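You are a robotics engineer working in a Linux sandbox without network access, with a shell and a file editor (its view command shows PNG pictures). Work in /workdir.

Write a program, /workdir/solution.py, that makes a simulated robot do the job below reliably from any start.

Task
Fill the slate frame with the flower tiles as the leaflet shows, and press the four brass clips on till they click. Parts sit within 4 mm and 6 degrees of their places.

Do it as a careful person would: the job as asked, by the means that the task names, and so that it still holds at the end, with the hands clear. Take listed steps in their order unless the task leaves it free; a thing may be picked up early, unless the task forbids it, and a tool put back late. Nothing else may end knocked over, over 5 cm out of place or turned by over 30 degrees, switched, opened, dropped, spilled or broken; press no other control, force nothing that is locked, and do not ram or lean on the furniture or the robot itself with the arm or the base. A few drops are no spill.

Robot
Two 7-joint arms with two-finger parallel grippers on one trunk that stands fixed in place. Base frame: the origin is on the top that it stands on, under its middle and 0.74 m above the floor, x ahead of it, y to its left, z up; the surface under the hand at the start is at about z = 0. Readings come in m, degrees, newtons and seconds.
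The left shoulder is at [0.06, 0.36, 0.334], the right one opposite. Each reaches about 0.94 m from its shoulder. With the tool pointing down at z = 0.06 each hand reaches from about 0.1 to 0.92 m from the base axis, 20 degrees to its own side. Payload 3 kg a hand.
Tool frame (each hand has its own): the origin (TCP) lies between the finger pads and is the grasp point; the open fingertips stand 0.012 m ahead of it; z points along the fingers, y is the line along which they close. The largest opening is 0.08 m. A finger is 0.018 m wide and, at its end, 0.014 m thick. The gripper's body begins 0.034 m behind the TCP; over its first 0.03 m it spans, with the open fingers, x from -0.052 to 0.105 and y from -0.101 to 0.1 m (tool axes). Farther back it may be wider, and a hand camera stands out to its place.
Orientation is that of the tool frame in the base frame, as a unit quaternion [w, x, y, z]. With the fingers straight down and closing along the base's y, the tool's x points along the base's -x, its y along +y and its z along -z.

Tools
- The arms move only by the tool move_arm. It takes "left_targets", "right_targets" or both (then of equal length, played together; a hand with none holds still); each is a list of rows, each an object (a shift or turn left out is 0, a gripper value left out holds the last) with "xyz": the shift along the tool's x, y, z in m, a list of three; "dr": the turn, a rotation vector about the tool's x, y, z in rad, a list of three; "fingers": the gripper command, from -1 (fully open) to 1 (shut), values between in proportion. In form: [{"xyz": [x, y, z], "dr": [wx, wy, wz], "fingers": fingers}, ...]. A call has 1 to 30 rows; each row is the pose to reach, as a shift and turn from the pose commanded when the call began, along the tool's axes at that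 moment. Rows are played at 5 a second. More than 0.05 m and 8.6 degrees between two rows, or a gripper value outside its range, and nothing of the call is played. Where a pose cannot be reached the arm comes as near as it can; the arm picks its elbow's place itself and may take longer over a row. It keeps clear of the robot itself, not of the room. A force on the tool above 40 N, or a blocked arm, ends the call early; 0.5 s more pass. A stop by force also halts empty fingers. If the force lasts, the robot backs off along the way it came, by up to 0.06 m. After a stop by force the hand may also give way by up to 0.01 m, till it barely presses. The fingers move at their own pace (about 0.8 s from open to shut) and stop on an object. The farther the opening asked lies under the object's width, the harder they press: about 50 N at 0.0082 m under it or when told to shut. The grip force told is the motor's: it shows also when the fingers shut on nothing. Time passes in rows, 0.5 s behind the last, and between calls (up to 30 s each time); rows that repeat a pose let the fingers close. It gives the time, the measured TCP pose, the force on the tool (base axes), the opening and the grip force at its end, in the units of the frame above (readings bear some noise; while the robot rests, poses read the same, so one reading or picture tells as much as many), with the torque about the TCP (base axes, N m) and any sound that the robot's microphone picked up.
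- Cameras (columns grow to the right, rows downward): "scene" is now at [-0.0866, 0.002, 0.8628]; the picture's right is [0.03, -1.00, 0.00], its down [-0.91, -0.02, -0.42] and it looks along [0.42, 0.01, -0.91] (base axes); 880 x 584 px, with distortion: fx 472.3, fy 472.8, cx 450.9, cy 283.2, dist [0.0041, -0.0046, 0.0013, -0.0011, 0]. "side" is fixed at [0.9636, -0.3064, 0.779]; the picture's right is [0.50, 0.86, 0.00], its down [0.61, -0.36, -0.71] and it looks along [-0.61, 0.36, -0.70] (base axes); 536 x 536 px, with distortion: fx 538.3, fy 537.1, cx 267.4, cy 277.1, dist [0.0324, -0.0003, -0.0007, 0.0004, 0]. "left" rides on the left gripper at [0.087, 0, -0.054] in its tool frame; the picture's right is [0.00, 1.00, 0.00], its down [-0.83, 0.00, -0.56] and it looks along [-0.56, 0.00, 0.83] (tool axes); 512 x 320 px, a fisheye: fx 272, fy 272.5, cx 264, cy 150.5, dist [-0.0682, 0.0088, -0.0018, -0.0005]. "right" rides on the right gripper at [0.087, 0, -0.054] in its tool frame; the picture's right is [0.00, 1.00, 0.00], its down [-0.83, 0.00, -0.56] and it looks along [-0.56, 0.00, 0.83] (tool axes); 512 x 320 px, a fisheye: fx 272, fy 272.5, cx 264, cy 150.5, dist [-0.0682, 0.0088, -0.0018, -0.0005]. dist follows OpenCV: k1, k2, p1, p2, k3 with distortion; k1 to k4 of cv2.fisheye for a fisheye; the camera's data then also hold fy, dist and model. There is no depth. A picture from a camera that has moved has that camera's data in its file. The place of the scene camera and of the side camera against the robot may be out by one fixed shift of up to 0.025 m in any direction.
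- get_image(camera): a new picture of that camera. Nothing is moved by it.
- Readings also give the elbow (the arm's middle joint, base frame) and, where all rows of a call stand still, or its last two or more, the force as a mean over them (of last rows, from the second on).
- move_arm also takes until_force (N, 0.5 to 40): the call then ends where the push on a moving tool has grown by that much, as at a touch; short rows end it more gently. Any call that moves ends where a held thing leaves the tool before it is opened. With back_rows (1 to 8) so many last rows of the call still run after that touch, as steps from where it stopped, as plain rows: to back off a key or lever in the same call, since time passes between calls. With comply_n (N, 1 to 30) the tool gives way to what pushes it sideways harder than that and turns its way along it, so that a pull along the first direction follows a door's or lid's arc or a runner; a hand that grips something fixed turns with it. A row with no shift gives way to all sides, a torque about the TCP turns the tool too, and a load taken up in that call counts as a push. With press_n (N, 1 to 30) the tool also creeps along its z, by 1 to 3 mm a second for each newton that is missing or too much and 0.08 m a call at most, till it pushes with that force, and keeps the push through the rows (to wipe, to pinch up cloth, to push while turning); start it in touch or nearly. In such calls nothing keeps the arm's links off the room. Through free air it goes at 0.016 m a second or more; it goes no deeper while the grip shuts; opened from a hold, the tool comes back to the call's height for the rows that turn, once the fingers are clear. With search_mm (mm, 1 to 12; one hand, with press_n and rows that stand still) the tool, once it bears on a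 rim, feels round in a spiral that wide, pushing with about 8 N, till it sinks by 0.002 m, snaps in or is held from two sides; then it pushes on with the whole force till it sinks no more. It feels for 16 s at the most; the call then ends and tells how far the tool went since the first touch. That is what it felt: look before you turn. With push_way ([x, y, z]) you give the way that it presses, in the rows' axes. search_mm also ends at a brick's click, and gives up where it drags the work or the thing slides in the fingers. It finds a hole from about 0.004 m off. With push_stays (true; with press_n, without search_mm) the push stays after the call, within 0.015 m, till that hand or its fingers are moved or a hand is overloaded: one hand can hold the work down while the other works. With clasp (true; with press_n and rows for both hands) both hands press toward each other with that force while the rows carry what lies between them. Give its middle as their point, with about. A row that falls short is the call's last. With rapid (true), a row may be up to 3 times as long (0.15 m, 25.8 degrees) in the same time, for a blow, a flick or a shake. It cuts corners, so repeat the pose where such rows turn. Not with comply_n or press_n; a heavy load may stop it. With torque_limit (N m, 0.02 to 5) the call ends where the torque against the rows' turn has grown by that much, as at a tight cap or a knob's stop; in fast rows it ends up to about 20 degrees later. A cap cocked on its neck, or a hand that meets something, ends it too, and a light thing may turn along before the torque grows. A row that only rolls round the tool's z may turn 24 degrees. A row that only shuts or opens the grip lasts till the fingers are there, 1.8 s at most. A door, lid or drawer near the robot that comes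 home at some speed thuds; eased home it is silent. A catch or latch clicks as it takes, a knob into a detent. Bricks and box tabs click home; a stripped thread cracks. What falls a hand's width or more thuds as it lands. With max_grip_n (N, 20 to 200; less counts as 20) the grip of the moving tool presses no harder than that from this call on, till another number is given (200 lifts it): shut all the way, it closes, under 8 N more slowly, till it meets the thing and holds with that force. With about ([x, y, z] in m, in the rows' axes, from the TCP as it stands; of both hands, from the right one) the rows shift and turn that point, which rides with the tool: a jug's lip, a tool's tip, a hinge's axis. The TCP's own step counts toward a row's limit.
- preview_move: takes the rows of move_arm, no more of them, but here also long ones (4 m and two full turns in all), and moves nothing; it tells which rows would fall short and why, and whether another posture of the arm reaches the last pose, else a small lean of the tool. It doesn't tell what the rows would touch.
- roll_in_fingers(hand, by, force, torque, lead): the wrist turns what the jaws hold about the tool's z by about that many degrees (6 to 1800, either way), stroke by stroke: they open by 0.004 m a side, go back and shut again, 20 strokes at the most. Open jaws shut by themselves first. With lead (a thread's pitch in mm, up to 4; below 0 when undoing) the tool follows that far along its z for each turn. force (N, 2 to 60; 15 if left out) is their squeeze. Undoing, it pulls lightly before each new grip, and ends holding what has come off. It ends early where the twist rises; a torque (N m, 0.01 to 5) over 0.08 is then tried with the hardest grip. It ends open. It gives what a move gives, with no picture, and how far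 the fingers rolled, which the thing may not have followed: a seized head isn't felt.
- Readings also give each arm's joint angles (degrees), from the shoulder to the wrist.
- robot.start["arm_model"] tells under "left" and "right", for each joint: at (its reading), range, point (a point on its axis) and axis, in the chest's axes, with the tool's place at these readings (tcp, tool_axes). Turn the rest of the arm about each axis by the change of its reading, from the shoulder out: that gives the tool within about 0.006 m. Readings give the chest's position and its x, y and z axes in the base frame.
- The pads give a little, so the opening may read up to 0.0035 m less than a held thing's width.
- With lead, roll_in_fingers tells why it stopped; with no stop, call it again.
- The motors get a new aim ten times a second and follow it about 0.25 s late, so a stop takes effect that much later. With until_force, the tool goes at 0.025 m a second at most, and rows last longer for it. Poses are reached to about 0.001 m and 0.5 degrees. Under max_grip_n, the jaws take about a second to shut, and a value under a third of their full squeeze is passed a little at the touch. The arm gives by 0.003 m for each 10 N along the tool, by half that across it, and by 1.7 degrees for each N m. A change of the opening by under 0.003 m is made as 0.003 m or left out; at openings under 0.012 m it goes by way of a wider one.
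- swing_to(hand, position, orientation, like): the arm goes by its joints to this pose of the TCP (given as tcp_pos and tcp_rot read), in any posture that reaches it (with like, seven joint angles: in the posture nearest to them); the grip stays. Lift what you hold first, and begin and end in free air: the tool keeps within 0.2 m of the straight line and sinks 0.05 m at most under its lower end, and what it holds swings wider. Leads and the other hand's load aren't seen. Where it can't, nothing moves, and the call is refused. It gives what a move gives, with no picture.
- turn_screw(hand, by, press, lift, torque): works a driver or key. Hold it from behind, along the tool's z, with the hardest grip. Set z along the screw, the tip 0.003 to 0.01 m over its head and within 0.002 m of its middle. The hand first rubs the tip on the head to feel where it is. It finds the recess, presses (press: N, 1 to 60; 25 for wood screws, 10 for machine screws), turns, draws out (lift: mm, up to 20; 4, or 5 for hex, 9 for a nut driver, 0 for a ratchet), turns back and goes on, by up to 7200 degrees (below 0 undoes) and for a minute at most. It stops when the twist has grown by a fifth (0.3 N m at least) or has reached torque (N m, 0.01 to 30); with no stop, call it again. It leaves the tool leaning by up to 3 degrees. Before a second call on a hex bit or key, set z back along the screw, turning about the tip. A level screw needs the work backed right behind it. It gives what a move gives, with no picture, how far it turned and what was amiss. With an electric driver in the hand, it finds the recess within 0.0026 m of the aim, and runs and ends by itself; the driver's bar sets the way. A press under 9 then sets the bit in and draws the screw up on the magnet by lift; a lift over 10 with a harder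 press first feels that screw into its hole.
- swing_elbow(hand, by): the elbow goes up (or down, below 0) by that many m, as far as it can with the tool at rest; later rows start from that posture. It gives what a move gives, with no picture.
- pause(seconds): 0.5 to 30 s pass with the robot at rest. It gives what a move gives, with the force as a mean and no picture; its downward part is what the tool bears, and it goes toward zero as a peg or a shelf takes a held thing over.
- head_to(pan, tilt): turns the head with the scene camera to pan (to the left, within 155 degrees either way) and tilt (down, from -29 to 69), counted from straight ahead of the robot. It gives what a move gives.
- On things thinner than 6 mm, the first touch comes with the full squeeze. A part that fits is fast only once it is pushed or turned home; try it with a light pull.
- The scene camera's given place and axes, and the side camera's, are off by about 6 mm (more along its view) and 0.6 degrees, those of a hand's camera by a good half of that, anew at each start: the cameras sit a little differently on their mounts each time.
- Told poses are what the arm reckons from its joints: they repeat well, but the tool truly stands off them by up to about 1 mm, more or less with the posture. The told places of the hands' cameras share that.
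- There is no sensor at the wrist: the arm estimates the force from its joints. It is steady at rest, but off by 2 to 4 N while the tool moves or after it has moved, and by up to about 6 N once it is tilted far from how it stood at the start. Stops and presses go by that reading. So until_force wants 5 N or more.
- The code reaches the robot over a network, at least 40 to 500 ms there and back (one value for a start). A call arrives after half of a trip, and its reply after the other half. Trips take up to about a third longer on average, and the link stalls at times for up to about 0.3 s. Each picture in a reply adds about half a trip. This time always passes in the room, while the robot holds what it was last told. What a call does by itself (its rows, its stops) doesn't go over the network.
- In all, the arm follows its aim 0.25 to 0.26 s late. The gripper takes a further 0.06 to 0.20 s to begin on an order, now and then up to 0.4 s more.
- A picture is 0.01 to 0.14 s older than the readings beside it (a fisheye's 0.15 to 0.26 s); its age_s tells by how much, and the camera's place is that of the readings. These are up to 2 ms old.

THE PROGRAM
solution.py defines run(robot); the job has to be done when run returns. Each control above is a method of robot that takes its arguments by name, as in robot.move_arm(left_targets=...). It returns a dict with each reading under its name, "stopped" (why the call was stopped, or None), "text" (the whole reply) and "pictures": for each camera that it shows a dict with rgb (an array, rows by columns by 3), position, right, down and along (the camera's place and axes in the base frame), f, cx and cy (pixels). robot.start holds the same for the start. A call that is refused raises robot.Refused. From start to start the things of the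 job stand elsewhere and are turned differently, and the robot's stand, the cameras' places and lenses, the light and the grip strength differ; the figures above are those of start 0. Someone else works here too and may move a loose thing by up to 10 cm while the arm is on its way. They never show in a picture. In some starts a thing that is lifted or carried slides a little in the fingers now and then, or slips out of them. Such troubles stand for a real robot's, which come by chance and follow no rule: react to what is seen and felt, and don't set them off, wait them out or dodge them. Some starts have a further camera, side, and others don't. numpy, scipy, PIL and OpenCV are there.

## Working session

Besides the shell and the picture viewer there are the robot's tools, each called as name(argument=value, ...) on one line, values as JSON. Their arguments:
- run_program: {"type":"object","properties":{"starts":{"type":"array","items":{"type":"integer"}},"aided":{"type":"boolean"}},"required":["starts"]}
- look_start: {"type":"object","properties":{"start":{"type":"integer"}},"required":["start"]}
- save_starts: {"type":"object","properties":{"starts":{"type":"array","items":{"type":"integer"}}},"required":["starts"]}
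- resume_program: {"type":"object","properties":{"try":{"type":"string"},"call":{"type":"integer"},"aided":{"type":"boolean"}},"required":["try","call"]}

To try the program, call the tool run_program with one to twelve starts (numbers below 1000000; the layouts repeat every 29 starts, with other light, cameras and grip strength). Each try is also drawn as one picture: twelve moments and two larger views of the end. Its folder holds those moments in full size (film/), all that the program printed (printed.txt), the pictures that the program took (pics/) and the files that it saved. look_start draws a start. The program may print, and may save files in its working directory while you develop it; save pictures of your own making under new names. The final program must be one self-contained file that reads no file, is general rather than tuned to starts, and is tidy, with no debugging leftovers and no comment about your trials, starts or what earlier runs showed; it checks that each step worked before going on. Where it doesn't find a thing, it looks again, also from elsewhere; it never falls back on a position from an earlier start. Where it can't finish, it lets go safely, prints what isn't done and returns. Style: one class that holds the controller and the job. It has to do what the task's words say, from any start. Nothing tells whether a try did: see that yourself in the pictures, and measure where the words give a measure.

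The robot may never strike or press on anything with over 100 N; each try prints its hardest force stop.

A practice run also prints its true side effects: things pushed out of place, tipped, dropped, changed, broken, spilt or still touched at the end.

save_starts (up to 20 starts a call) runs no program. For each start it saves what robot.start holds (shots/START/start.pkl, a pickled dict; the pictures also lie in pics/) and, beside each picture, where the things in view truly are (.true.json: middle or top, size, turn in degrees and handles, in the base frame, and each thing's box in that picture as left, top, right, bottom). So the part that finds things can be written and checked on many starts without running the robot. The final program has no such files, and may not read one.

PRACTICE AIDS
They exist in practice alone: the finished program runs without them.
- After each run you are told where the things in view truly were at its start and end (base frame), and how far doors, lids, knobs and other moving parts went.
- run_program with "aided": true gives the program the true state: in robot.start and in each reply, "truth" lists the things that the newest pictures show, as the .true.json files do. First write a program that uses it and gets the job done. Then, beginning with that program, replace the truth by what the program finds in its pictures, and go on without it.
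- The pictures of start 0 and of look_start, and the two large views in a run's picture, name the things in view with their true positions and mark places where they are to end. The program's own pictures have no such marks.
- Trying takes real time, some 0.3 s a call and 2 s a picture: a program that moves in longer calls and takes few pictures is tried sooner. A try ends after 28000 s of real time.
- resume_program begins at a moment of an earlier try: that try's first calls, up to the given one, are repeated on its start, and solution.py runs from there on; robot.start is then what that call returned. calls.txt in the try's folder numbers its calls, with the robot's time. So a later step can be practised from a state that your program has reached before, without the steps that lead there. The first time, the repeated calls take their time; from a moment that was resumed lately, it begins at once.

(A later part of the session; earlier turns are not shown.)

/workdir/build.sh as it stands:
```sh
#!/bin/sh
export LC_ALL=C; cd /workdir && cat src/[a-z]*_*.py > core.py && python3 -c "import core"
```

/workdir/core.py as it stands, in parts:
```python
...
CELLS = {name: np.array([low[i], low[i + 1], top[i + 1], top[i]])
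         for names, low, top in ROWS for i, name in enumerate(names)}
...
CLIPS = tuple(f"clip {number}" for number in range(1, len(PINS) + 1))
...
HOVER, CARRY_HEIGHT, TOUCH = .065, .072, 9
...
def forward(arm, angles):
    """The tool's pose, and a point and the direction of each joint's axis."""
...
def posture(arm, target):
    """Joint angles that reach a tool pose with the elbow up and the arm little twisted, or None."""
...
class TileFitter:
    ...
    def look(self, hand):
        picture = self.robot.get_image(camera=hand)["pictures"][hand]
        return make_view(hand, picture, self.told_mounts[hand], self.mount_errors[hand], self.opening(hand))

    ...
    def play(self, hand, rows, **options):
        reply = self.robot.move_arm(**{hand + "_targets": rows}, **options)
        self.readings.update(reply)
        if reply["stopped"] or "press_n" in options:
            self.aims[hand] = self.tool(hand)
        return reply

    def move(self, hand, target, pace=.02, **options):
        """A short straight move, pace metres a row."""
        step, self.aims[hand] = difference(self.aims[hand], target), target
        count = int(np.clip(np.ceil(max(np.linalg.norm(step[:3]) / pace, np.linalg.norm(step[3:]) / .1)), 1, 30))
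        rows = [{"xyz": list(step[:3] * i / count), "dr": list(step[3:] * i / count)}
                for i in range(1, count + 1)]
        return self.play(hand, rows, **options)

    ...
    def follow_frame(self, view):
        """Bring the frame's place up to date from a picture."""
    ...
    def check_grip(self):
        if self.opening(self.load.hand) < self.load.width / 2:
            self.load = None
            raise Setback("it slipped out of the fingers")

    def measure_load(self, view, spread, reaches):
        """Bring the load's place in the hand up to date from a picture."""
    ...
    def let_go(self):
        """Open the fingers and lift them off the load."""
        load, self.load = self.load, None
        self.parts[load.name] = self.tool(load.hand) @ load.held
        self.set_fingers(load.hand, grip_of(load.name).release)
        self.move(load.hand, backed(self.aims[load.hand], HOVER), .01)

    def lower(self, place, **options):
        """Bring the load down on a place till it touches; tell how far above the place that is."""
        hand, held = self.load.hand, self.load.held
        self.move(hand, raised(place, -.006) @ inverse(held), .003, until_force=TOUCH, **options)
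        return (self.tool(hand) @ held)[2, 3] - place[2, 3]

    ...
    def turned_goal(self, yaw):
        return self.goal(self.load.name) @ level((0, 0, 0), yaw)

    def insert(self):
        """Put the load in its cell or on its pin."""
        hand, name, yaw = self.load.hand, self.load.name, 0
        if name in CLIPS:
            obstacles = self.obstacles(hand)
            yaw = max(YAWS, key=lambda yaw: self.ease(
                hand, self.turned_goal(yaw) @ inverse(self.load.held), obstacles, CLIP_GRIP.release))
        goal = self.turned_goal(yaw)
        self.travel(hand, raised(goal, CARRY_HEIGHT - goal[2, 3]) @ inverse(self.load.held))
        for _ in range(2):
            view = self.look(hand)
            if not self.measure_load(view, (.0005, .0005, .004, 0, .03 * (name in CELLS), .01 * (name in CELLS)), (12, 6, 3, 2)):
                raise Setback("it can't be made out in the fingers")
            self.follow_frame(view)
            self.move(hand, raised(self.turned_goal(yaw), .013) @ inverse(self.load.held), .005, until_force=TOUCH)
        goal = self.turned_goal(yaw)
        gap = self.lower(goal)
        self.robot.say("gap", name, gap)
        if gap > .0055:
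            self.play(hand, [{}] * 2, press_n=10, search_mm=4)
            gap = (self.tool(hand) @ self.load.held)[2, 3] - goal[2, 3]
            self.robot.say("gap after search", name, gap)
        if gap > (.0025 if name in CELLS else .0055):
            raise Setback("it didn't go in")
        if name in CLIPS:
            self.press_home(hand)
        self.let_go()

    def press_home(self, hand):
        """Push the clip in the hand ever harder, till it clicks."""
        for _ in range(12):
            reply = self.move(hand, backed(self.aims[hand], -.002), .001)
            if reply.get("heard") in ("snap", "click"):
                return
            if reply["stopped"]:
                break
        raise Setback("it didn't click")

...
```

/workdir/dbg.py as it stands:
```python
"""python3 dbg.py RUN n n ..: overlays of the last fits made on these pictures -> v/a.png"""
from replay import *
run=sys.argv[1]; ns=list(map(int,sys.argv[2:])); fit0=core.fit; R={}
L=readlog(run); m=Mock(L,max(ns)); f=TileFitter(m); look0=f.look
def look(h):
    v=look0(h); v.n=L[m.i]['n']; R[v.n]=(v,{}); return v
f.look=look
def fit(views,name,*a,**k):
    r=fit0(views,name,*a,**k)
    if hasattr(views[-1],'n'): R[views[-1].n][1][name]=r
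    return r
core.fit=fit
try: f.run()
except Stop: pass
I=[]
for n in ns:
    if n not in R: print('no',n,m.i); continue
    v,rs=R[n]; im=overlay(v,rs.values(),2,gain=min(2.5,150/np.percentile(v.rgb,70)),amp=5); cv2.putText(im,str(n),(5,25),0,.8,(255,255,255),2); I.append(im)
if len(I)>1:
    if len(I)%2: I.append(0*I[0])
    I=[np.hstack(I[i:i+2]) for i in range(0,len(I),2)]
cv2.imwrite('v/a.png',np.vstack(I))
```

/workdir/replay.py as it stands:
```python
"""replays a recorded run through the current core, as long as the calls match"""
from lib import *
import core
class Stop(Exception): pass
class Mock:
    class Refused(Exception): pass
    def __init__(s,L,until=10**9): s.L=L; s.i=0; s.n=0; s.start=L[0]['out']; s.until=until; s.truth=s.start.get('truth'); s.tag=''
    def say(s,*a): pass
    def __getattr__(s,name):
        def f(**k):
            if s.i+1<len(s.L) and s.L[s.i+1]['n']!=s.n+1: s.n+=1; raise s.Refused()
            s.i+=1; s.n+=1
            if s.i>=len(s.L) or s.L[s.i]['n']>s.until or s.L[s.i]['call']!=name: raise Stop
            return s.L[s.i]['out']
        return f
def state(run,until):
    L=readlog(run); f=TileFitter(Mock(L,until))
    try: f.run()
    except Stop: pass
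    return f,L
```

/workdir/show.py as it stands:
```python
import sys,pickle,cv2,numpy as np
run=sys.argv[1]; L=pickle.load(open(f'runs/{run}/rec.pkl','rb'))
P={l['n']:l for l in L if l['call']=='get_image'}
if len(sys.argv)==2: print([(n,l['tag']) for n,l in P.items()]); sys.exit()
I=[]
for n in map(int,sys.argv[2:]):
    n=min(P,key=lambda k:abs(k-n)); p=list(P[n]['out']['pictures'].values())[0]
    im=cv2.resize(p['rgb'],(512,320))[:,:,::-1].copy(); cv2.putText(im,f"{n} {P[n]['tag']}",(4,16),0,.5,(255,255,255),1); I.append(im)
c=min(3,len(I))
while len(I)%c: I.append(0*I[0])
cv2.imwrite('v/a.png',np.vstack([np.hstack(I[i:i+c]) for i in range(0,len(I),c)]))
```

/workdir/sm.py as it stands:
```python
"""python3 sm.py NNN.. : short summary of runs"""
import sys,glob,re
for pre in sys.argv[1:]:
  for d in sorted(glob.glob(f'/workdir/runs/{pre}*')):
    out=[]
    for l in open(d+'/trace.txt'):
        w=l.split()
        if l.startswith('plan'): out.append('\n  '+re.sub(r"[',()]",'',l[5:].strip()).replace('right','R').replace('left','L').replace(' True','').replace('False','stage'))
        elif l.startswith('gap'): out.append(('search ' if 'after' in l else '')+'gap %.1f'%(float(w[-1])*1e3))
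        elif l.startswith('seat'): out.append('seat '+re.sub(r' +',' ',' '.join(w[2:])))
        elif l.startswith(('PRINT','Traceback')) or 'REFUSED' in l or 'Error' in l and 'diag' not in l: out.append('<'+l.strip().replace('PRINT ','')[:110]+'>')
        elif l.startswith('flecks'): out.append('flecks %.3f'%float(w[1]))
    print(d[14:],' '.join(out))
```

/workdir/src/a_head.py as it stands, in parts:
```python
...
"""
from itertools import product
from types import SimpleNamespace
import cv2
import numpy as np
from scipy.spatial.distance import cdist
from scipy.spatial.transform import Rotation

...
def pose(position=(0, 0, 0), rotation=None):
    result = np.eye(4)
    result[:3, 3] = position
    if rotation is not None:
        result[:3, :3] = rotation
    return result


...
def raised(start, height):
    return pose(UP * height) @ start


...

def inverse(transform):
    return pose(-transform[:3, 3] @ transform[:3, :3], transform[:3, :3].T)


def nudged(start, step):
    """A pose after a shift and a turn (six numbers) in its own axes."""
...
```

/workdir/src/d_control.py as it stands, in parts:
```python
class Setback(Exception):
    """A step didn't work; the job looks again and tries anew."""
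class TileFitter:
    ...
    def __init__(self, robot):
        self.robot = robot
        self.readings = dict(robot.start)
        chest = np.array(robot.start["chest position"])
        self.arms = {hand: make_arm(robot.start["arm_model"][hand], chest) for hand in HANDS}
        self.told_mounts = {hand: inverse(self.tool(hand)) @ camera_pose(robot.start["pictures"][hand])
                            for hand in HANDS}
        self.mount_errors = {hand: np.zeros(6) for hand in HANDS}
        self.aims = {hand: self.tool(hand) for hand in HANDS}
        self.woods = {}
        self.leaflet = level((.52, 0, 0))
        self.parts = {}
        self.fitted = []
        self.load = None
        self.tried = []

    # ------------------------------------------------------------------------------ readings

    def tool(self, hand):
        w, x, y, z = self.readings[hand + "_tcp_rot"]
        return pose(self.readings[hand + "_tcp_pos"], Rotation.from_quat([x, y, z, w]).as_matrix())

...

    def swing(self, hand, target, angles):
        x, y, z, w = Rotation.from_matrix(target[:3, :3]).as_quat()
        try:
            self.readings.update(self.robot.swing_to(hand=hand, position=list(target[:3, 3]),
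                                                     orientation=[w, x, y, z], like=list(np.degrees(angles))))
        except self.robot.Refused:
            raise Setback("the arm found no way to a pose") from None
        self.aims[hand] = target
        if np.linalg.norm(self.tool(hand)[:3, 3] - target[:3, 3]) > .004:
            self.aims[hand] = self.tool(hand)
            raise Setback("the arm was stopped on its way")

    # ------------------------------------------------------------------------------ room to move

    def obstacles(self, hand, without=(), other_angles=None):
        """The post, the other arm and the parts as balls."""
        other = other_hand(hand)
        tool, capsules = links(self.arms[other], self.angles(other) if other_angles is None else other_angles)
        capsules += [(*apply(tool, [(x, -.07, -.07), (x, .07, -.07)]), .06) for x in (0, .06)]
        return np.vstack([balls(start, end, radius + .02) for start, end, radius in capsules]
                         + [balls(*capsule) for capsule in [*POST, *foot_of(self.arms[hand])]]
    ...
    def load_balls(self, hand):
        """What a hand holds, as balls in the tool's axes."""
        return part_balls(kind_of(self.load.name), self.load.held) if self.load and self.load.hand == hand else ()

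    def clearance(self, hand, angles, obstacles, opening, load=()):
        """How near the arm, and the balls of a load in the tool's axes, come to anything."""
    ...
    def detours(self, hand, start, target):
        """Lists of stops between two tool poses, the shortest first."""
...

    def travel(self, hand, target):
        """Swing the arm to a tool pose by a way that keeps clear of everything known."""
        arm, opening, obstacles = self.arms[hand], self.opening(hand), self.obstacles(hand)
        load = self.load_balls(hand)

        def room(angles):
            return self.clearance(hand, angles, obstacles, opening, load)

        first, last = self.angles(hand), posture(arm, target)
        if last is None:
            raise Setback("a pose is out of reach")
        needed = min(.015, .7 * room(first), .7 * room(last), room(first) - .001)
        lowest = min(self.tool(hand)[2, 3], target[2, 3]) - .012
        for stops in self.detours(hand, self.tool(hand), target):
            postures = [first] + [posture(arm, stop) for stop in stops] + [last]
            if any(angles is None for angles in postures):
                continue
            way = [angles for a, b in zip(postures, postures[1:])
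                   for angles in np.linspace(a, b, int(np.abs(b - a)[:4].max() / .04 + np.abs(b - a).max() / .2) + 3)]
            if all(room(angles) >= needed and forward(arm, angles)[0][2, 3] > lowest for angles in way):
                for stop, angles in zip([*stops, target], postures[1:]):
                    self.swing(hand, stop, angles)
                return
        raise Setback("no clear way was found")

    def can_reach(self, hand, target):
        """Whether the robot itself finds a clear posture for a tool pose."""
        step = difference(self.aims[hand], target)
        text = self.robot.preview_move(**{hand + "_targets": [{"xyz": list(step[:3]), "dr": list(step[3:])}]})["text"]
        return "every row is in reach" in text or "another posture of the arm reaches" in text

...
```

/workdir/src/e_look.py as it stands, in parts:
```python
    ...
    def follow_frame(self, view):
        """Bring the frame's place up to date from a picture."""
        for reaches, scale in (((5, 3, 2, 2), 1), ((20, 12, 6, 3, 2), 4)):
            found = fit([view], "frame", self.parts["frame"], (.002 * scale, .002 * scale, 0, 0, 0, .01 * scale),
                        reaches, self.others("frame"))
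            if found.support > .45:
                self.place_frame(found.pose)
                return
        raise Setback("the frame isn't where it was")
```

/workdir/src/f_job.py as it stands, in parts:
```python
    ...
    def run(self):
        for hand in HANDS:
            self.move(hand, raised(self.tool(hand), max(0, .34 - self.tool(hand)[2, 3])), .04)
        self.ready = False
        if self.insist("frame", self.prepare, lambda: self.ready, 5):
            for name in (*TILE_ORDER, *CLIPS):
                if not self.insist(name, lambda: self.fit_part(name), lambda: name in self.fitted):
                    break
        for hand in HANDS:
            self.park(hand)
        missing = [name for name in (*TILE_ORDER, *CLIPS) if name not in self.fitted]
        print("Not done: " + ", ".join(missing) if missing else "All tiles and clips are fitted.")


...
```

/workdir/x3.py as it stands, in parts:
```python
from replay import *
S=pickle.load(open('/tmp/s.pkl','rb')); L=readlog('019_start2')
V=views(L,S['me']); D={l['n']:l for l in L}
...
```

```bash
cd /workdir && python3 - <<'E'
import pickle,numpy as np
S=pickle.load(open('/tmp/s.pkl','rb')); print(np.linalg.svd(S['parts']['frame'][:3,:3])[1])
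import re
def sub(f,a,b):
    s=open(f).read(); assert s.count(a)==1,(f,a,s.count(a)); open(f,'w').write(s.replace(a,b))
sub('src/a_head.py','''def inverse(transform):
    return pose(-transform[:3, 3] @ transform[:3, :3], transform[:3, :3].T)


''','')
sub('src/a_head.py','import numpy as np\n','import numpy as np\nfrom numpy.linalg import inv as inverse\n')
sub('src/a_head.py','from itertools import product','from itertools import islice, product')
s=open('src/d_control.py').read()
a=s.index('    def swing(self'); b=s.index('    # ------------------------------------------------------------------------------ room')
s=s[:a]+'''    def swing(self, hand, target, angles, splits=2):
        """Go to a pose by the joints, in shorter legs if need be; tell whether the robot took the way."""
        x, y, z, w = Rotation.from_matrix(target[:3, :3]).as_quat()
        try:
            self.readings.update(self.robot.swing_to(hand=hand, position=list(target[:3, 3]),
                                                     orientation=[w, x, y, z], like=list(np.degrees(angles))))
        except self.robot.Refused:
            middle = (self.angles(hand) + angles) / 2
            return (splits > 0 and self.swing(hand, forward(self.arms[hand], middle)[0], middle, splits - 1)
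                    and self.swing(hand, target, angles, splits - 1))
        self.aims[hand] = target
        if np.linalg.norm(self.tool(hand)[:3, 3] - target[:3, 3]) > .004:
            self.aims[hand] = self.tool(hand)
            raise Setback("the arm was stopped on its way")
        return True

'''+s[b:]
a=s.index('    def travel(self'); b=s.index('    def can_reach')
s=s[:a]+'''    def clear_ways(self, hand, target):
        """Ways to a tool pose that keep clear of everything known, each a list of poses with their postures."""
        arm, opening, obstacles = self.arms[hand], self.opening(hand), self.obstacles(hand)
        load = self.load_balls(hand)

        def room(angles):
            return self.clearance(hand, angles, obstacles, opening, load)

        first, last = self.angles(hand), posture(arm, target)
        if last is None:
            raise Setback("a pose is out of reach")
        needed = min(.015, .7 * room(first), .7 * room(last), room(first) - .001)
        lowest = min(self.tool(hand)[2, 3], target[2, 3]) - .012
        for stops in self.detours(hand, self.tool(hand), target):
            postures = [first] + [posture(arm, stop) for stop in stops] + [last]
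            if any(angles is None for angles in postures):
                continue
            way = [angles for a, b in zip(postures, postures[1:])
                   for angles in np.linspace(a, b, int(np.abs(b - a)[:4].max() / .04 + np.abs(b - a).max() / .2) + 3)]
            if all(room(angles) >= needed and forward(arm, angles)[0][2, 3] > lowest for angles in way):
                yield list(zip([*stops, target], postures[1:]))

    def travel(self, hand, target):
        """Swing the arm to a tool pose by the first clear way that the robot takes."""
        for refused in (0, 1, 2, 4, 7, 11):
            way = next(islice(self.clear_ways(hand, target), refused, None), None)
            if way is None:
                break
            if all(self.swing(hand, *leg) for leg in way):
                return
        raise Setback("no clear way was found")

'''+s[b:]
s=s.replace("        self.tried = []\n","        self.tried = []\n        self.ready = False\n")
open('src/d_control.py','w').write(s)
sub('src/f_job.py','        self.ready = False\n','')
sub('src/e_look.py','''            if found.support > .45:
                self.place_frame''','''            if found.support > .6:
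                self.place_frame''')
E
./build.sh
```

```text
[1.00000019 0.98625622 0.98281677]
```

run_program(starts=[2], aided=true)

```text
start 2: the program ran to its end; ended at 613 s after 411 calls; force stops 0; side effects: none; picture: runs/020_start2/film.png
truly, at the start (base frame, m): slate frame middle [0.32, -0.07, 0.028], turned -90.0 degrees; green flower tile middle [0.18, -0.425, 0.021], turned 46.0 degrees; yellow flower tile middle [0.369, 0.125, 0.026], turned -125.0 degrees; blue flower tile middle [0.363, -0.274, 0.028], turned 0.0 degrees; pink flower tile middle [0.172, 0.246, 0.014], turned 94.0 degrees; red flower tile middle [0.218, -0.273, 0.026], turned 19.0 degrees; teal flower tile middle [0.431, 0.307, 0.028], turned -80.0 degrees; orange flower tile middle [0.167, -0.027, 0.014], turned -56.0 degrees; purple flower tile middle [0.42, -0.424, 0.028], turned -80.0 degrees; brass clip middle [0.467, 0.076, 0.02], turned 35.0 degrees; brass clip middle [0.489, -0.033, 0.02], turned 84.0 degrees; brass clip middle [0.454, -0.136, 0.02], turned -176.0 degrees; brass clip middle [0.456, 0.148, 0.02], turned 144.0 degrees; tile panel leaflet middle [0.652, -0.07, 0.133], turned -90.0 degrees; rubber stamp middle [0.848, -0.26, 0.179], turned -90.0 degrees; panel ware board middle [0.375, -0.07, 0.006], turned -90.0 degrees
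truly, at the end (base frame, m): slate frame middle [0.32, -0.07, 0.028], turned -90.0 degrees; green flower tile middle [0.296, 0.01, 0.044], turned -90.0 degrees; yellow flower tile middle [0.296, -0.044, 0.042], turned -90.0 degrees; blue flower tile middle [0.295, -0.099, 0.044], turned -90.0 degrees; pink flower tile middle [0.297, -0.151, 0.042], turned -90.0 degrees; red flower tile middle [0.344, 0.011, 0.042], turned -90.0 degrees; teal flower tile middle [0.345, -0.042, 0.044], turned -90.0 degrees; orange flower tile middle [0.345, -0.097, 0.042], turned -90.0 degrees; purple flower tile middle [0.348, -0.151, 0.044], turned -90.0 degrees; brass clip middle [0.384, -0.126, 0.045], turned 169.0 degrees; brass clip middle [0.384, -0.014, 0.045], turned 52.0 degrees; brass clip middle [0.256, -0.126, 0.045], turned 154.0 degrees; brass clip middle [0.256, -0.014, 0.045], turned 101.0 degrees
red: no clear way was found
All tiles and clips are fitted.
```

```bash
cd /workdir && python3 sm.py 020 && grep -n -A34 "plan clip 1" runs/020_start2/trace.txt | cut -c1-200
```

```text
020_start2 flecks -0.063 
  teal R 285 0 gap -0.6 seat 1.0 [-0. 1.1 0. -0. -0. 0.3] 
  red L 180 -12 stage <71 swing_to REFUSED it found no way there; nothing moved> <73 swing_to REFUSED it found no way there; nothing moved> <75 swing_to REFUSED it found no way there; nothing moved> <77 swing_to REFUSED it found no way there; nothing moved> <79 swing_to REFUSED it found no way there; nothing moved> <81 swing_to REFUSED it found no way there; nothing moved> <82 swing_to REFUSED it found no way there; nothing moved> <84 swing_to REFUSED it found no way there; nothing moved> <85 swing_to REFUSED it found no way there; nothing moved> <87 swing_to REFUSED it found no way there; nothing moved>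 <88 swing_to REFUSED it found no way there; nothing moved> <90 swing_to REFUSED it found no way there; nothing moved> <92 swing_to REFUSED it found no way there; nothing moved> <94 swing_to REFUSED it found no way there; nothing moved> <95 swing_to REFUSED it found no way there; nothing moved> <97 swing_to REFUSED it found no way there; nothing moved> <99 swing_to REFUSED it found no way there; nothing moved> <101 swing_to REFUSED it found no way there; nothing moved> <red: no clear way was found> 
  red L 210 -12 stage 
  red R 210 0 gap -1.2 seat 0.75 [ 0.5 0.4 0. -0. -0. 0.3] 
  purple R 135 0 gap -1.8 seat 0.99 [ 0.2 -1.3 -0. 0. 0. 0.6] 
  orange L 0 0 gap -0.6 seat 1.0 [-2.2 0.6 0. -0. -0. 0.2] 
  yellow R 255 0 gap -0.3 seat 0.95 [ 0.5 0.9 0. -0. 0. -0.1] 
  green R 300 60 stage <210 swing_to REFUSED it found no way there; nothing moved> 
  green R 135 0 gap -1.0 seat 1.0 [ 0.7 -0.8 -0. -0. -0. -0.4] 
  pink R 30 -12 stage 
  pink L 90 0 gap 0.5 seat 0.96 [-0.1 -0.6 -0. -0. -0. -0.3] 
  blue L 30 0 stage 
  blue R 135 0 gap -0.8 seat 1.0 [ 0.7 -0.8 0. -0. -0. 0.3] 
  clip 1 L 30 0 gap 4.1 
  clip 2 L 225 0 gap 5.2 
  clip 3 L 225 0 gap 7.4 search gap 1.0 
  clip 4 L 210 0 gap 5.6 search gap 1.7 <All tiles and clips are fitted.>
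367:plan clip 1 ('left', 30, 0) True
368-313 468.0 move_ l [0.2603, 0.6804, 0.3001] F [-0.4, -0.4, 1.0] w 0.0291 0.1  
369-314 471.7 swing l [0.4889, -0.0348, 0.0927] F [-1.0, 0.5, 0.9] w 0.0291 0.1  
370-# find_again 0.2s clip 1 lastsup 1.00 ERR [ 0.7 -1.   0. ] dyaw 0.0 tilt 0/0
371-316 474.2 move_ l [0.4897, -0.034, 0.0602] F [-1.4, 0.0, 1.5] w 0.0291 0.0 {'until_force': 12} 
372-# find_again 0.1s clip 1 lastsup 1.00 ERR [ 0.4 -0.7 -0. ] dyaw 0.0 tilt 0/0
373-318 476.6 move_ l [0.4893, -0.0337, 0.0288] F [-2.0, 0.2, 0.6] w 0.0291 0.1 {'until_force': 12} 
374-319 478.0 move_ l [0.4893, -0.0337, 0.0286] F [-2.0, 0.3, 0.6] w 0.0157 36.1  
375-# measure_load 0.0s clip 1 sup 1.00 doubt [0.38 0.42 0.   0.   0.   0.  ] held [-0.41 -0.56 16.6 ] head 30.0 tilt 0.2 ERR [ 0.9 -0.  -0. ] dyaw 0.0 tilt 0/0
376-321 480.9 move_ l [0.4891, -0.0334, 0.1067] F [-1.7, -0.2, -0.3] w 0.0157 35.7  
377-322 482.4 swing l [0.3846, -0.0131, 0.0885] F [-0.1, -0.4, -0.2] w 0.0157 36.0  
378-# measure_load 0.0s clip 1 sup 1.00 doubt [0.5  0.34 0.63 0.   0.   0.  ] held [-0.41 -0.61 16.6 ] head 30.0 tilt 0.2 ERR [ 1.  -0.7 -0.1] dyaw 0.0 tilt 0/0
379-# follow_frame 0.0s sup 1.00 doubt [0.19 0.22 0.11] at [319.37 -70.99] -90.20 ERR [-0.6 -1.   0.5] dyaw -0.2 tilt 0/0
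380-324 484.3 move_ l [0.3833, -0.0147, 0.0656] F [-0.3, 0.7, 0.9] w 0.0157 36.5 {'until_force': 9} 
381-# measure_load 0.0s clip 1 sup 0.67 doubt [0.5  0.47 0.67 0.   0.   0.  ] held [-0.45 -0.53 14.09] head 30.0 tilt 0.2 ERR [ 0.7 -0.2  2.5] dyaw 0.0 tilt 0/0
382-# follow_frame 0.0s sup 1.00 doubt [0.24 0.3  0.13] at [319.78 -70.31] -90.29 ERR [-0.2 -0.3  0.5] dyaw -0.3 tilt 0/0
383-326 485.4 move_ l [0.3837, -0.0135, 0.0636] F [-0.2, 0.5, 1.9] w 0.0157 36.4 {'until_force': 9} 
384-327 487.2 move_ l [0.3841, -0.0144, 0.0543] F [-0.1, 0.7, 1.9] w 0.0157 36.0 {'until_force': 9} stopped in row 5 (left hand): the force on the tool changed by as much as was asked; the commanded p
385-gap clip 1 0.004093804250614078
386-328 488.3 move_ l [0.384, -0.0145, 0.0543] F [0.9, 1.6, 6.0] w 0.0157 35.8  
387-329 489.3 move_ l [0.3842, -0.0146, 0.0542] F [0.0, 3.2, 10.9] w 0.0157 35.9  
388-330 490.4 move_ l [0.3842, -0.0146, 0.0541] F [-1.7, 4.9, 16.1] w 0.0157 36.0  
389-331 491.6 move_ l [0.3843, -0.0146, 0.0541] F [-3.0, 4.1, 20.5] w 0.0157 36.1  
390-332 492.9 move_ l [0.3844, -0.0146, 0.054] F [-4.5, 8.3, 26.4] w 0.0157 36.1  
391-333 494.2 move_ l [0.3845, -0.0147, 0.0539] F [-5.3, 9.1, 28.8] w 0.0157 35.6  
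392-334 495.4 move_ l [0.3843, -0.0144, 0.0531] F [-7.5, 10.4, 33.5] w 0.0157 36.0  heard: snap
393-335 497.3 move_ l [0.3842, -0.0143, 0.0531] F [-0.8, 1.3, 1.4] w 0.025 0.0  
394-336 499.4 move_ l [0.3836, -0.0139, 0.105] F [-0.1, -0.3, -0.1] w 0.025 0.0  
395-# plan 0.2s clip 2
396-plan clip 2 ('left', 225, 0) True
397-338 501.2 move_ l [0.3837, -0.014, 0.1049] F [-1.1, 0.2, 0.1] w 0.0288 0.0  
398-339 505.5 swing l [0.4674, 0.0764, 0.0935] F [-1.5, 0.3, 0.8] w 0.0288 0.0  
399-# find_again 0.2s clip 2 lastsup 0.94 ERR [-0.7 -0.7  0. ] dyaw 0.0 tilt 0/0
400-341 508.0 move_ l [0.4662, 0.0753, 0.0606] F [-2.5, 0.8, 1.1] w 0.0288 0.1 {'until_force': 12} 
401-# find_again 0.1s clip 2 lastsup 0.99 ERR [-0.5 -0.9  0. ] dyaw 0.0 tilt 0/0
```

View /workdir/runs/020_start2/film.png

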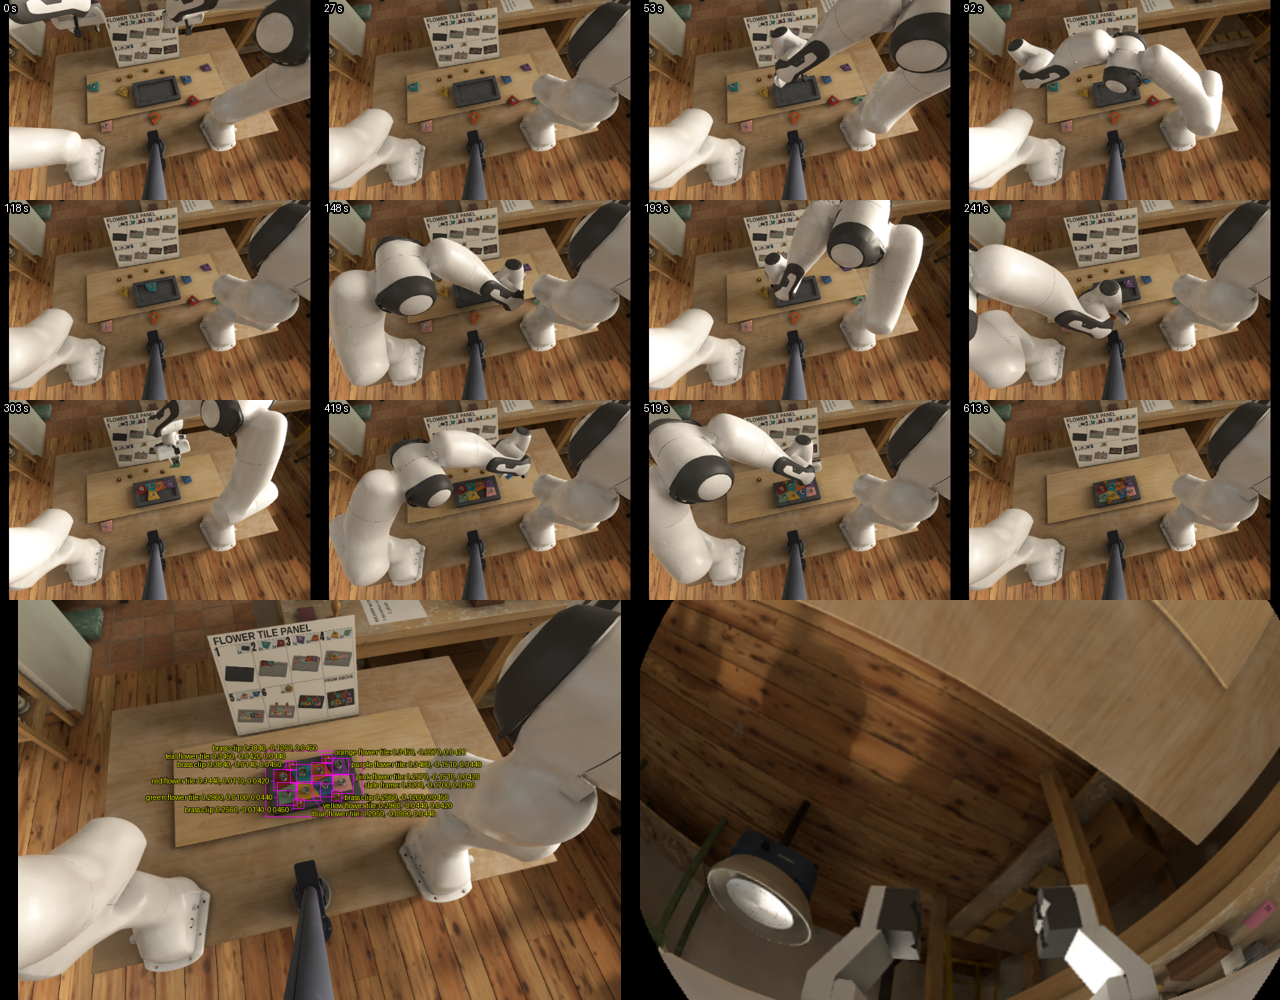

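```bash
cd /workdir && awk '/^plan clip 2/{p=1} p' runs/020_start2/trace.txt | grep -v "find_again\|swing\|# plan" | grep "measure\|gap\|press_n\|heard\|stopped\|follow" | cut -c1-330
```

```text
# measure_load 0.0s clip 2 sup 1.00 doubt [0.39 0.49 0.   0.   0.   0.  ] held [-0.8 -0.5 16.8] head -134.9 tilt 0.1 ERR [-1.2 -1.2  0. ] dyaw 0.0 tilt 0/0
# measure_load 0.0s clip 2 sup 1.00 doubt [0.5  0.36 0.63 0.   0.   0.  ] held [-0.81 -0.53 16.64] head -134.9 tilt 0.1 ERR [ 0.  -0.8  0.2] dyaw 0.0 tilt 0/0
# follow_frame 0.0s sup 1.00 doubt [0.2  0.24 0.13] at [321.   -70.12] -90.33 ERR [ 1.  -0.1  0.5] dyaw -0.3 tilt 0/0
# measure_load 0.0s clip 2 sup 1.00 doubt [0.5  0.35 0.64 0.   0.   0.  ] held [-0.78 -0.42 17.1 ] head -134.9 tilt 0.1 ERR [-0.  -0.7 -0.2] dyaw 0.0 tilt 0/0
# follow_frame 0.0s sup 1.00 doubt [0.39 0.55 0.17] at [321.7  -70.77] -90.31 ERR [ 1.7 -0.8  0.5] dyaw -0.3 tilt 0/0
352 524.0 move_ l [0.3841, -0.1267, 0.0583] F [-0.4, 1.1, -0.2] w 0.0157 36.1 {'until_force': 9} stopped in row 5 (left hand): the force on the tool changed by as much as was asked; the commanded pose now lies on the row's line, as far along as the tool got
gap clip 2 0.005246360836303324
356 528.5 move_ l [0.3837, -0.1264, 0.0531] F [-5.1, 6.3, 9.0] w 0.0157 35.5  heard: snap
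# measure_load 0.0s clip 3 sup 1.00 doubt [0.38 0.39 0.   0.   0.   0.  ] held [-0.97 -0.61 17.2 ] head -135.0 tilt 0.3 ERR [-1.3 -1.1 -0. ] dyaw 0.0 tilt 0/0
# measure_load 0.0s clip 3 sup 1.00 doubt [0.5  0.36 0.64 0.   0.   0.  ] held [-0.97 -0.61 17.05] head -135.0 tilt 0.3 ERR [-1.9  0.6 -0.1] dyaw 0.0 tilt 0/0
# follow_frame 0.0s sup 1.00 doubt [0.17 0.19 0.11] at [319.22 -71.25] -90.37 ERR [-0.8 -1.2  0.5] dyaw -0.4 tilt 0/0
# measure_load 0.0s clip 3 sup 1.00 doubt [0.5  0.34 0.65 0.   0.   0.  ] held [-0.96 -0.7  17.28] head -135.0 tilt 0.3 ERR [-1.4  0.4 -0.6] dyaw 0.0 tilt 0/0
# follow_frame 0.0s sup 1.00 doubt [0.28 0.38 0.14] at [318.99 -71.39] -90.31 ERR [-1.  -1.4  0.5] dyaw -0.3 tilt 0/0
375 555.6 move_ l [0.2563, -0.0158, 0.0608] F [-1.0, 2.3, 0.3] w 0.0157 36.1 {'until_force': 9} stopped in row 4 (left hand): the force on the tool changed by as much as was asked; the commanded pose now lies on the row's line, as far along as the tool got
gap clip 3 0.007393802208023811
376 559.2 move_ l [0.2554, -0.0144, 0.0544] F [-0.2, -0.6, 0.8] w 0.0157 35.4 {'press_n': 10, 'search_mm': 4} the left tool went since the first touch: [-0.0008, 0.0012, -0.0062] | stopped in row 2 (left hand): it sank and bears again, or is held from two sides; the commanded pose is now the measured one
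gap after search clip 3 0.0009880075189284965
382 565.7 move_ l [0.2554, -0.0142, 0.0531] F [-4.9, 10.1, 30.2] w 0.0157 36.3  heard: snap
# measure_load 0.0s clip 4 sup 1.00 doubt [0.4  0.63 0.   0.   0.   0.  ] held [-1.17 -0.3  16.3 ] head -150.1 tilt 0.3 ERR [-1.1 -0.  -0. ] dyaw 0.0 tilt 0/0
# measure_load 0.0s clip 4 sup 1.00 doubt [0.5  0.42 0.63 0.   0.   0.  ] held [-1.17 -0.39 16.29] head -150.1 tilt 0.3 ERR [-1.7  0.7  0.5] dyaw 0.0 tilt 0/0
# follow_frame 0.0s sup 1.00 doubt [0.19 0.24 0.13] at [319.4  -70.75] -90.21 ERR [-0.6 -0.7  0.5] dyaw -0.2 tilt 0/0
# measure_load 0.0s clip 4 sup 1.00 doubt [0.5  0.38 0.64 0.   0.   0.  ] held [-1.17 -0.42 16.75] head -150.1 tilt 0.3 ERR [-1.2  0.3 -0.5] dyaw 0.0 tilt 0/0
# follow_frame 0.0s sup 1.00 doubt [0.38 0.56 0.17] at [319.27 -71.37] -90.21 ERR [-0.7 -1.4  0.5] dyaw -0.2 tilt 0/0
401 590.2 move_ l [0.256, -0.1266, 0.0583] F [-1.2, 0.5, 1.0] w 0.016 36.0 {'until_force': 9} stopped in row 5 (left hand): the force on the tool changed by as much as was asked; the commanded pose now lies on the row's line, as far along as the tool got
gap clip 4 0.005603425055504402
402 596.7 move_ l [0.2554, -0.1264, 0.0544] F [0.2, 0.3, 0.3] w 0.016 35.9 {'press_n': 10, 'search_mm': 4} the left tool went since the first touch: [-0.0006, 0.0005, 0.0002] | stopped in row 2 (left hand): it sank and bears again, or is held from two sides; the commanded pose is now the measured one
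gap after search clip 4 0.0016870810300999156
408 604.3 move_ l [0.2557, -0.1265, 0.0531] F [-4.9, 11.1, 28.1] w 0.016 35.8  heard: snap
```

```bash
cd /workdir && python3 show.py 020_start2 | tr -d "()'" | cut -c1-2500 | tail -c 700; python3 dbg.py 020_start2 320 323 325 379 >/dev/null
```

```text
225, find_again, 229, measure_load, 231, follow_frame, 236, follow_frame, 240, plan, 242, find_again, 245, find_again, 257, plan, 259, find_again, 262, find_again, 266, measure_load, 268, follow_frame, 273, follow_frame, 277, plan, 279, find_again, 282, find_again, 294, plan, 296, find_again, 299, find_again, 303, measure_load, 305, follow_frame, 310, follow_frame, 315, plan, 317, find_again, 320, find_again, 323, measure_load, 325, follow_frame, 340, plan, 342, find_again, 345, find_again, 348, measure_load, 350, follow_frame, 362, plan, 364, find_again, 367, find_again, 371, measure_load, 373, follow_frame, 388, plan, 390, find_again, 393, find_again, 397, measure_load, 399, follow_frame]
```

View /workdir/v/a.png

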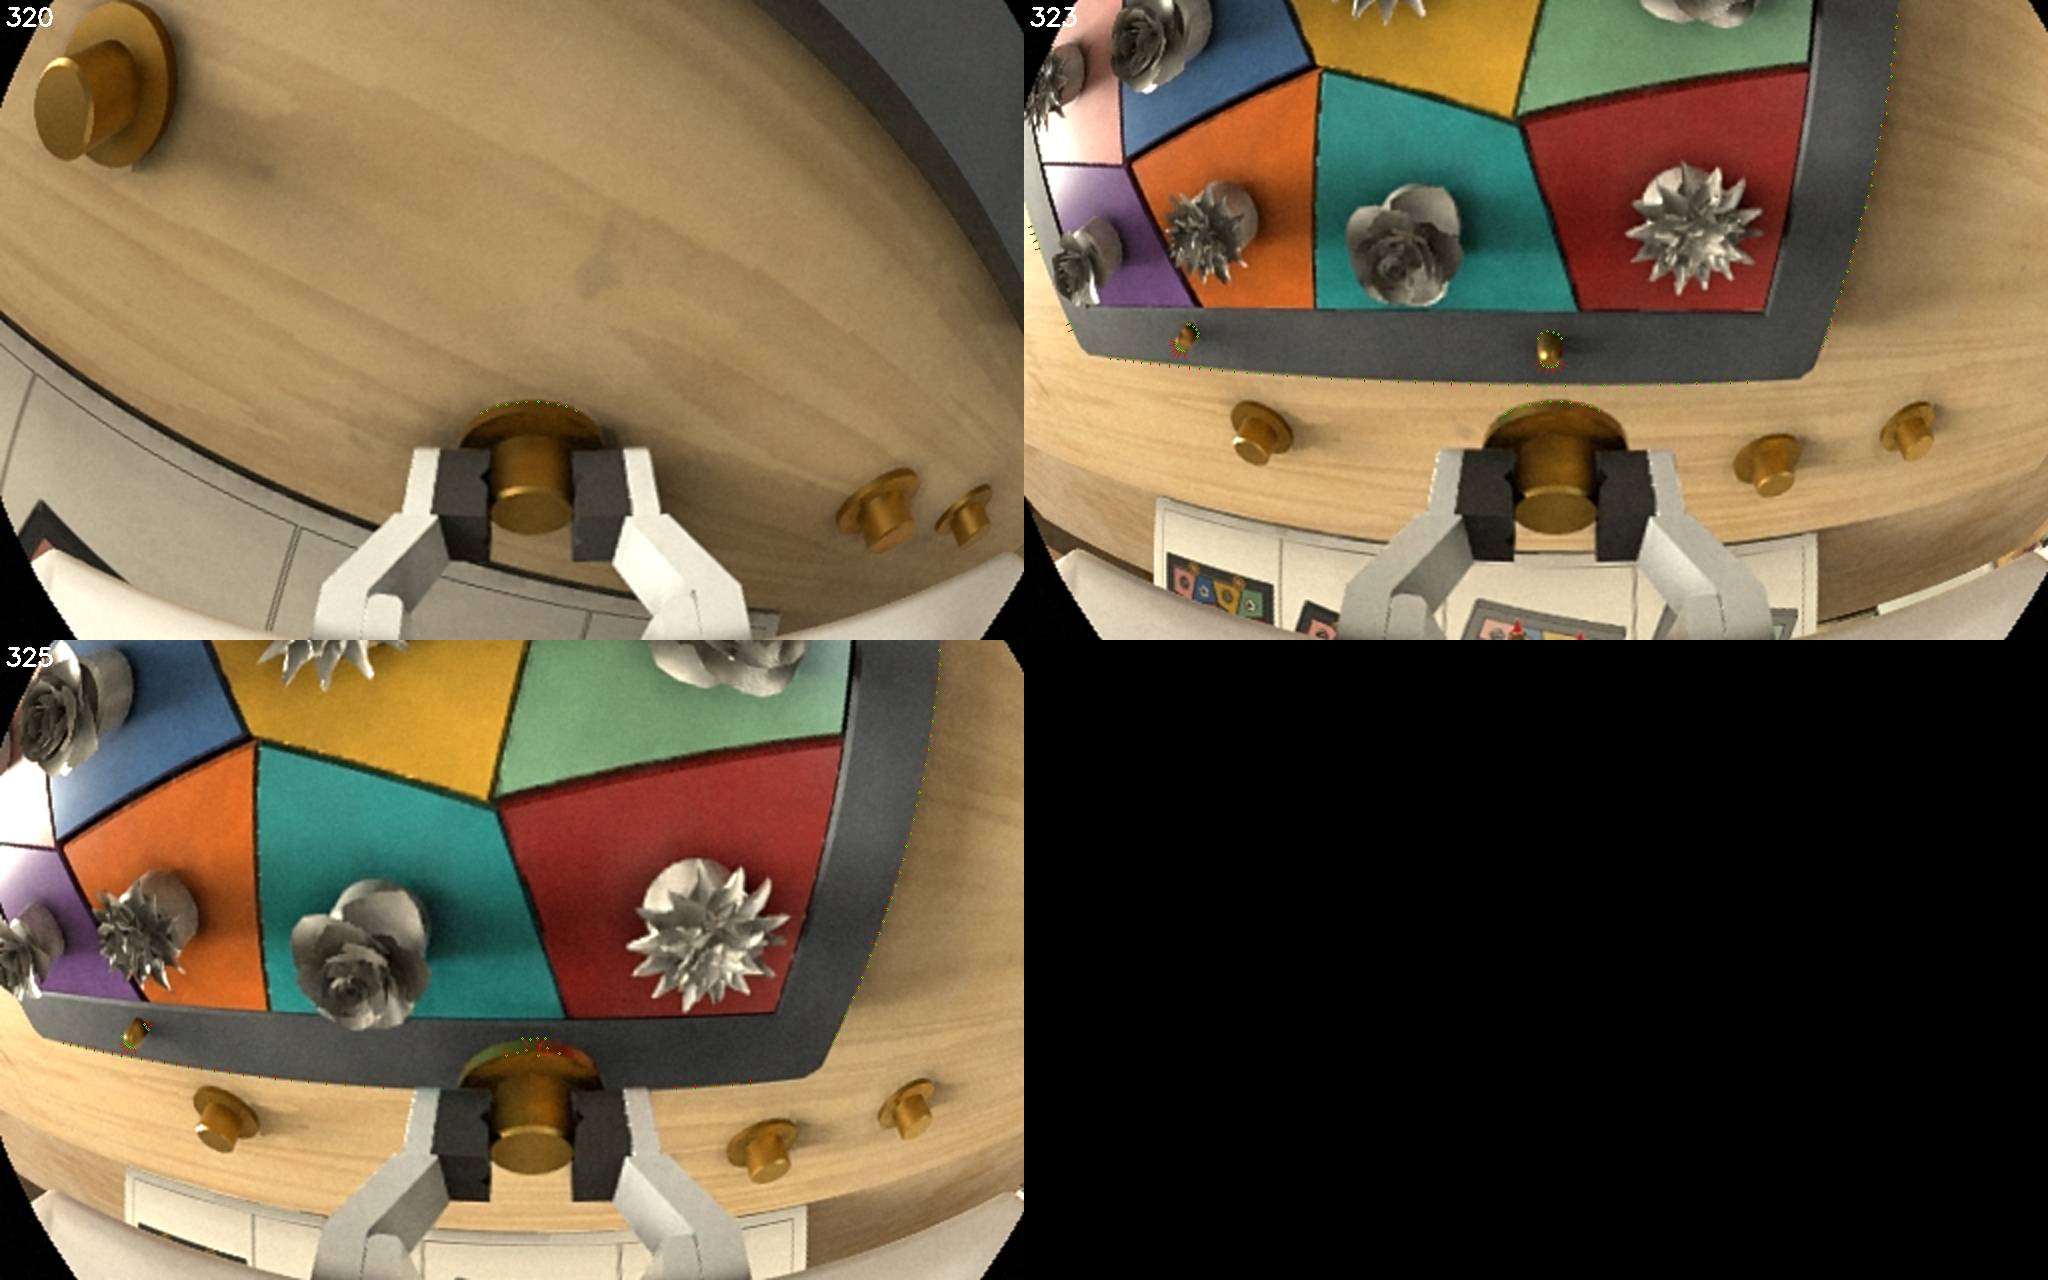

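```bash
cd /workdir && cat > ed.py <<'E'
def sub(f,a,b):
    f='/workdir/src/'+f+'.py'; s=open(f).read(); assert s.count(a)==1,(f,a[:50],s.count(a)); open(f,'w').write(s.replace(a,b))
def between(f,a,b,new):
    f='/workdir/src/'+f+'.py'; s=open(f).read(); assert s.count(a)==1,(a,s.count(a)); i=s.index(a); j=s.index(b,i+1); open(f,'w').write(s[:i]+new+s[j:])
E
python3 - <<'E'
from ed import *
between('f_job','        for _ in range(2):\n            view = self.look(hand)\n            if not self.measure_load','    def press_home','''        for low in (False, True):
            view = self.look(hand)
            self.check_grip()
            if not (low and name in CLIPS or self.measure_load(
                    view, (.0005, .0005, .004, 0, .03 * (name in CELLS), .01 * (name in CELLS)), (12, 6, 3, 2))):
                raise Setback("it can't be made out in the fingers")
            self.follow_frame(view)
            self.move(hand, raised(self.turned_goal(yaw), .013) @ inverse(self.load.held), .005, until_force=TOUCH)
        goal = self.turned_goal(yaw)
        gap = self.lower(goal)
        self.robot.say("gap", name, gap)
        if gap > .003:
            self.play(hand, [{}] * 2, press_n=10, search_mm=4)
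            gap = (self.tool(hand) @ self.load.held)[2, 3] - goal[2, 3]
            self.robot.say("gap after search", name, gap)
        if gap > (.003 if name in CELLS else .0055):
            raise Setback("it didn't go in")
        if name in CLIPS:
            self.press_home(hand)
        self.let_go()

''')
s=open('sm.py').read()
s=s.replace("or 'REFUSED' in l or","or").replace("        elif l.startswith('flecks')","        elif 'REFUSED' in l: out.append('!')\n        elif 'heard' in l: out.append('['+l.split('heard:')[1].strip()[:20]+' '+prev+']')\n        elif l.startswith('flecks')").replace("    print(d[14:]","        if ' F [' in l: prev=l.split(' F [')[1].split(']')[0].split()[-1]\n    print(d[14:]")
open('sm.py','w').write(s)
E
./build.sh
```

```text
(no output)
```

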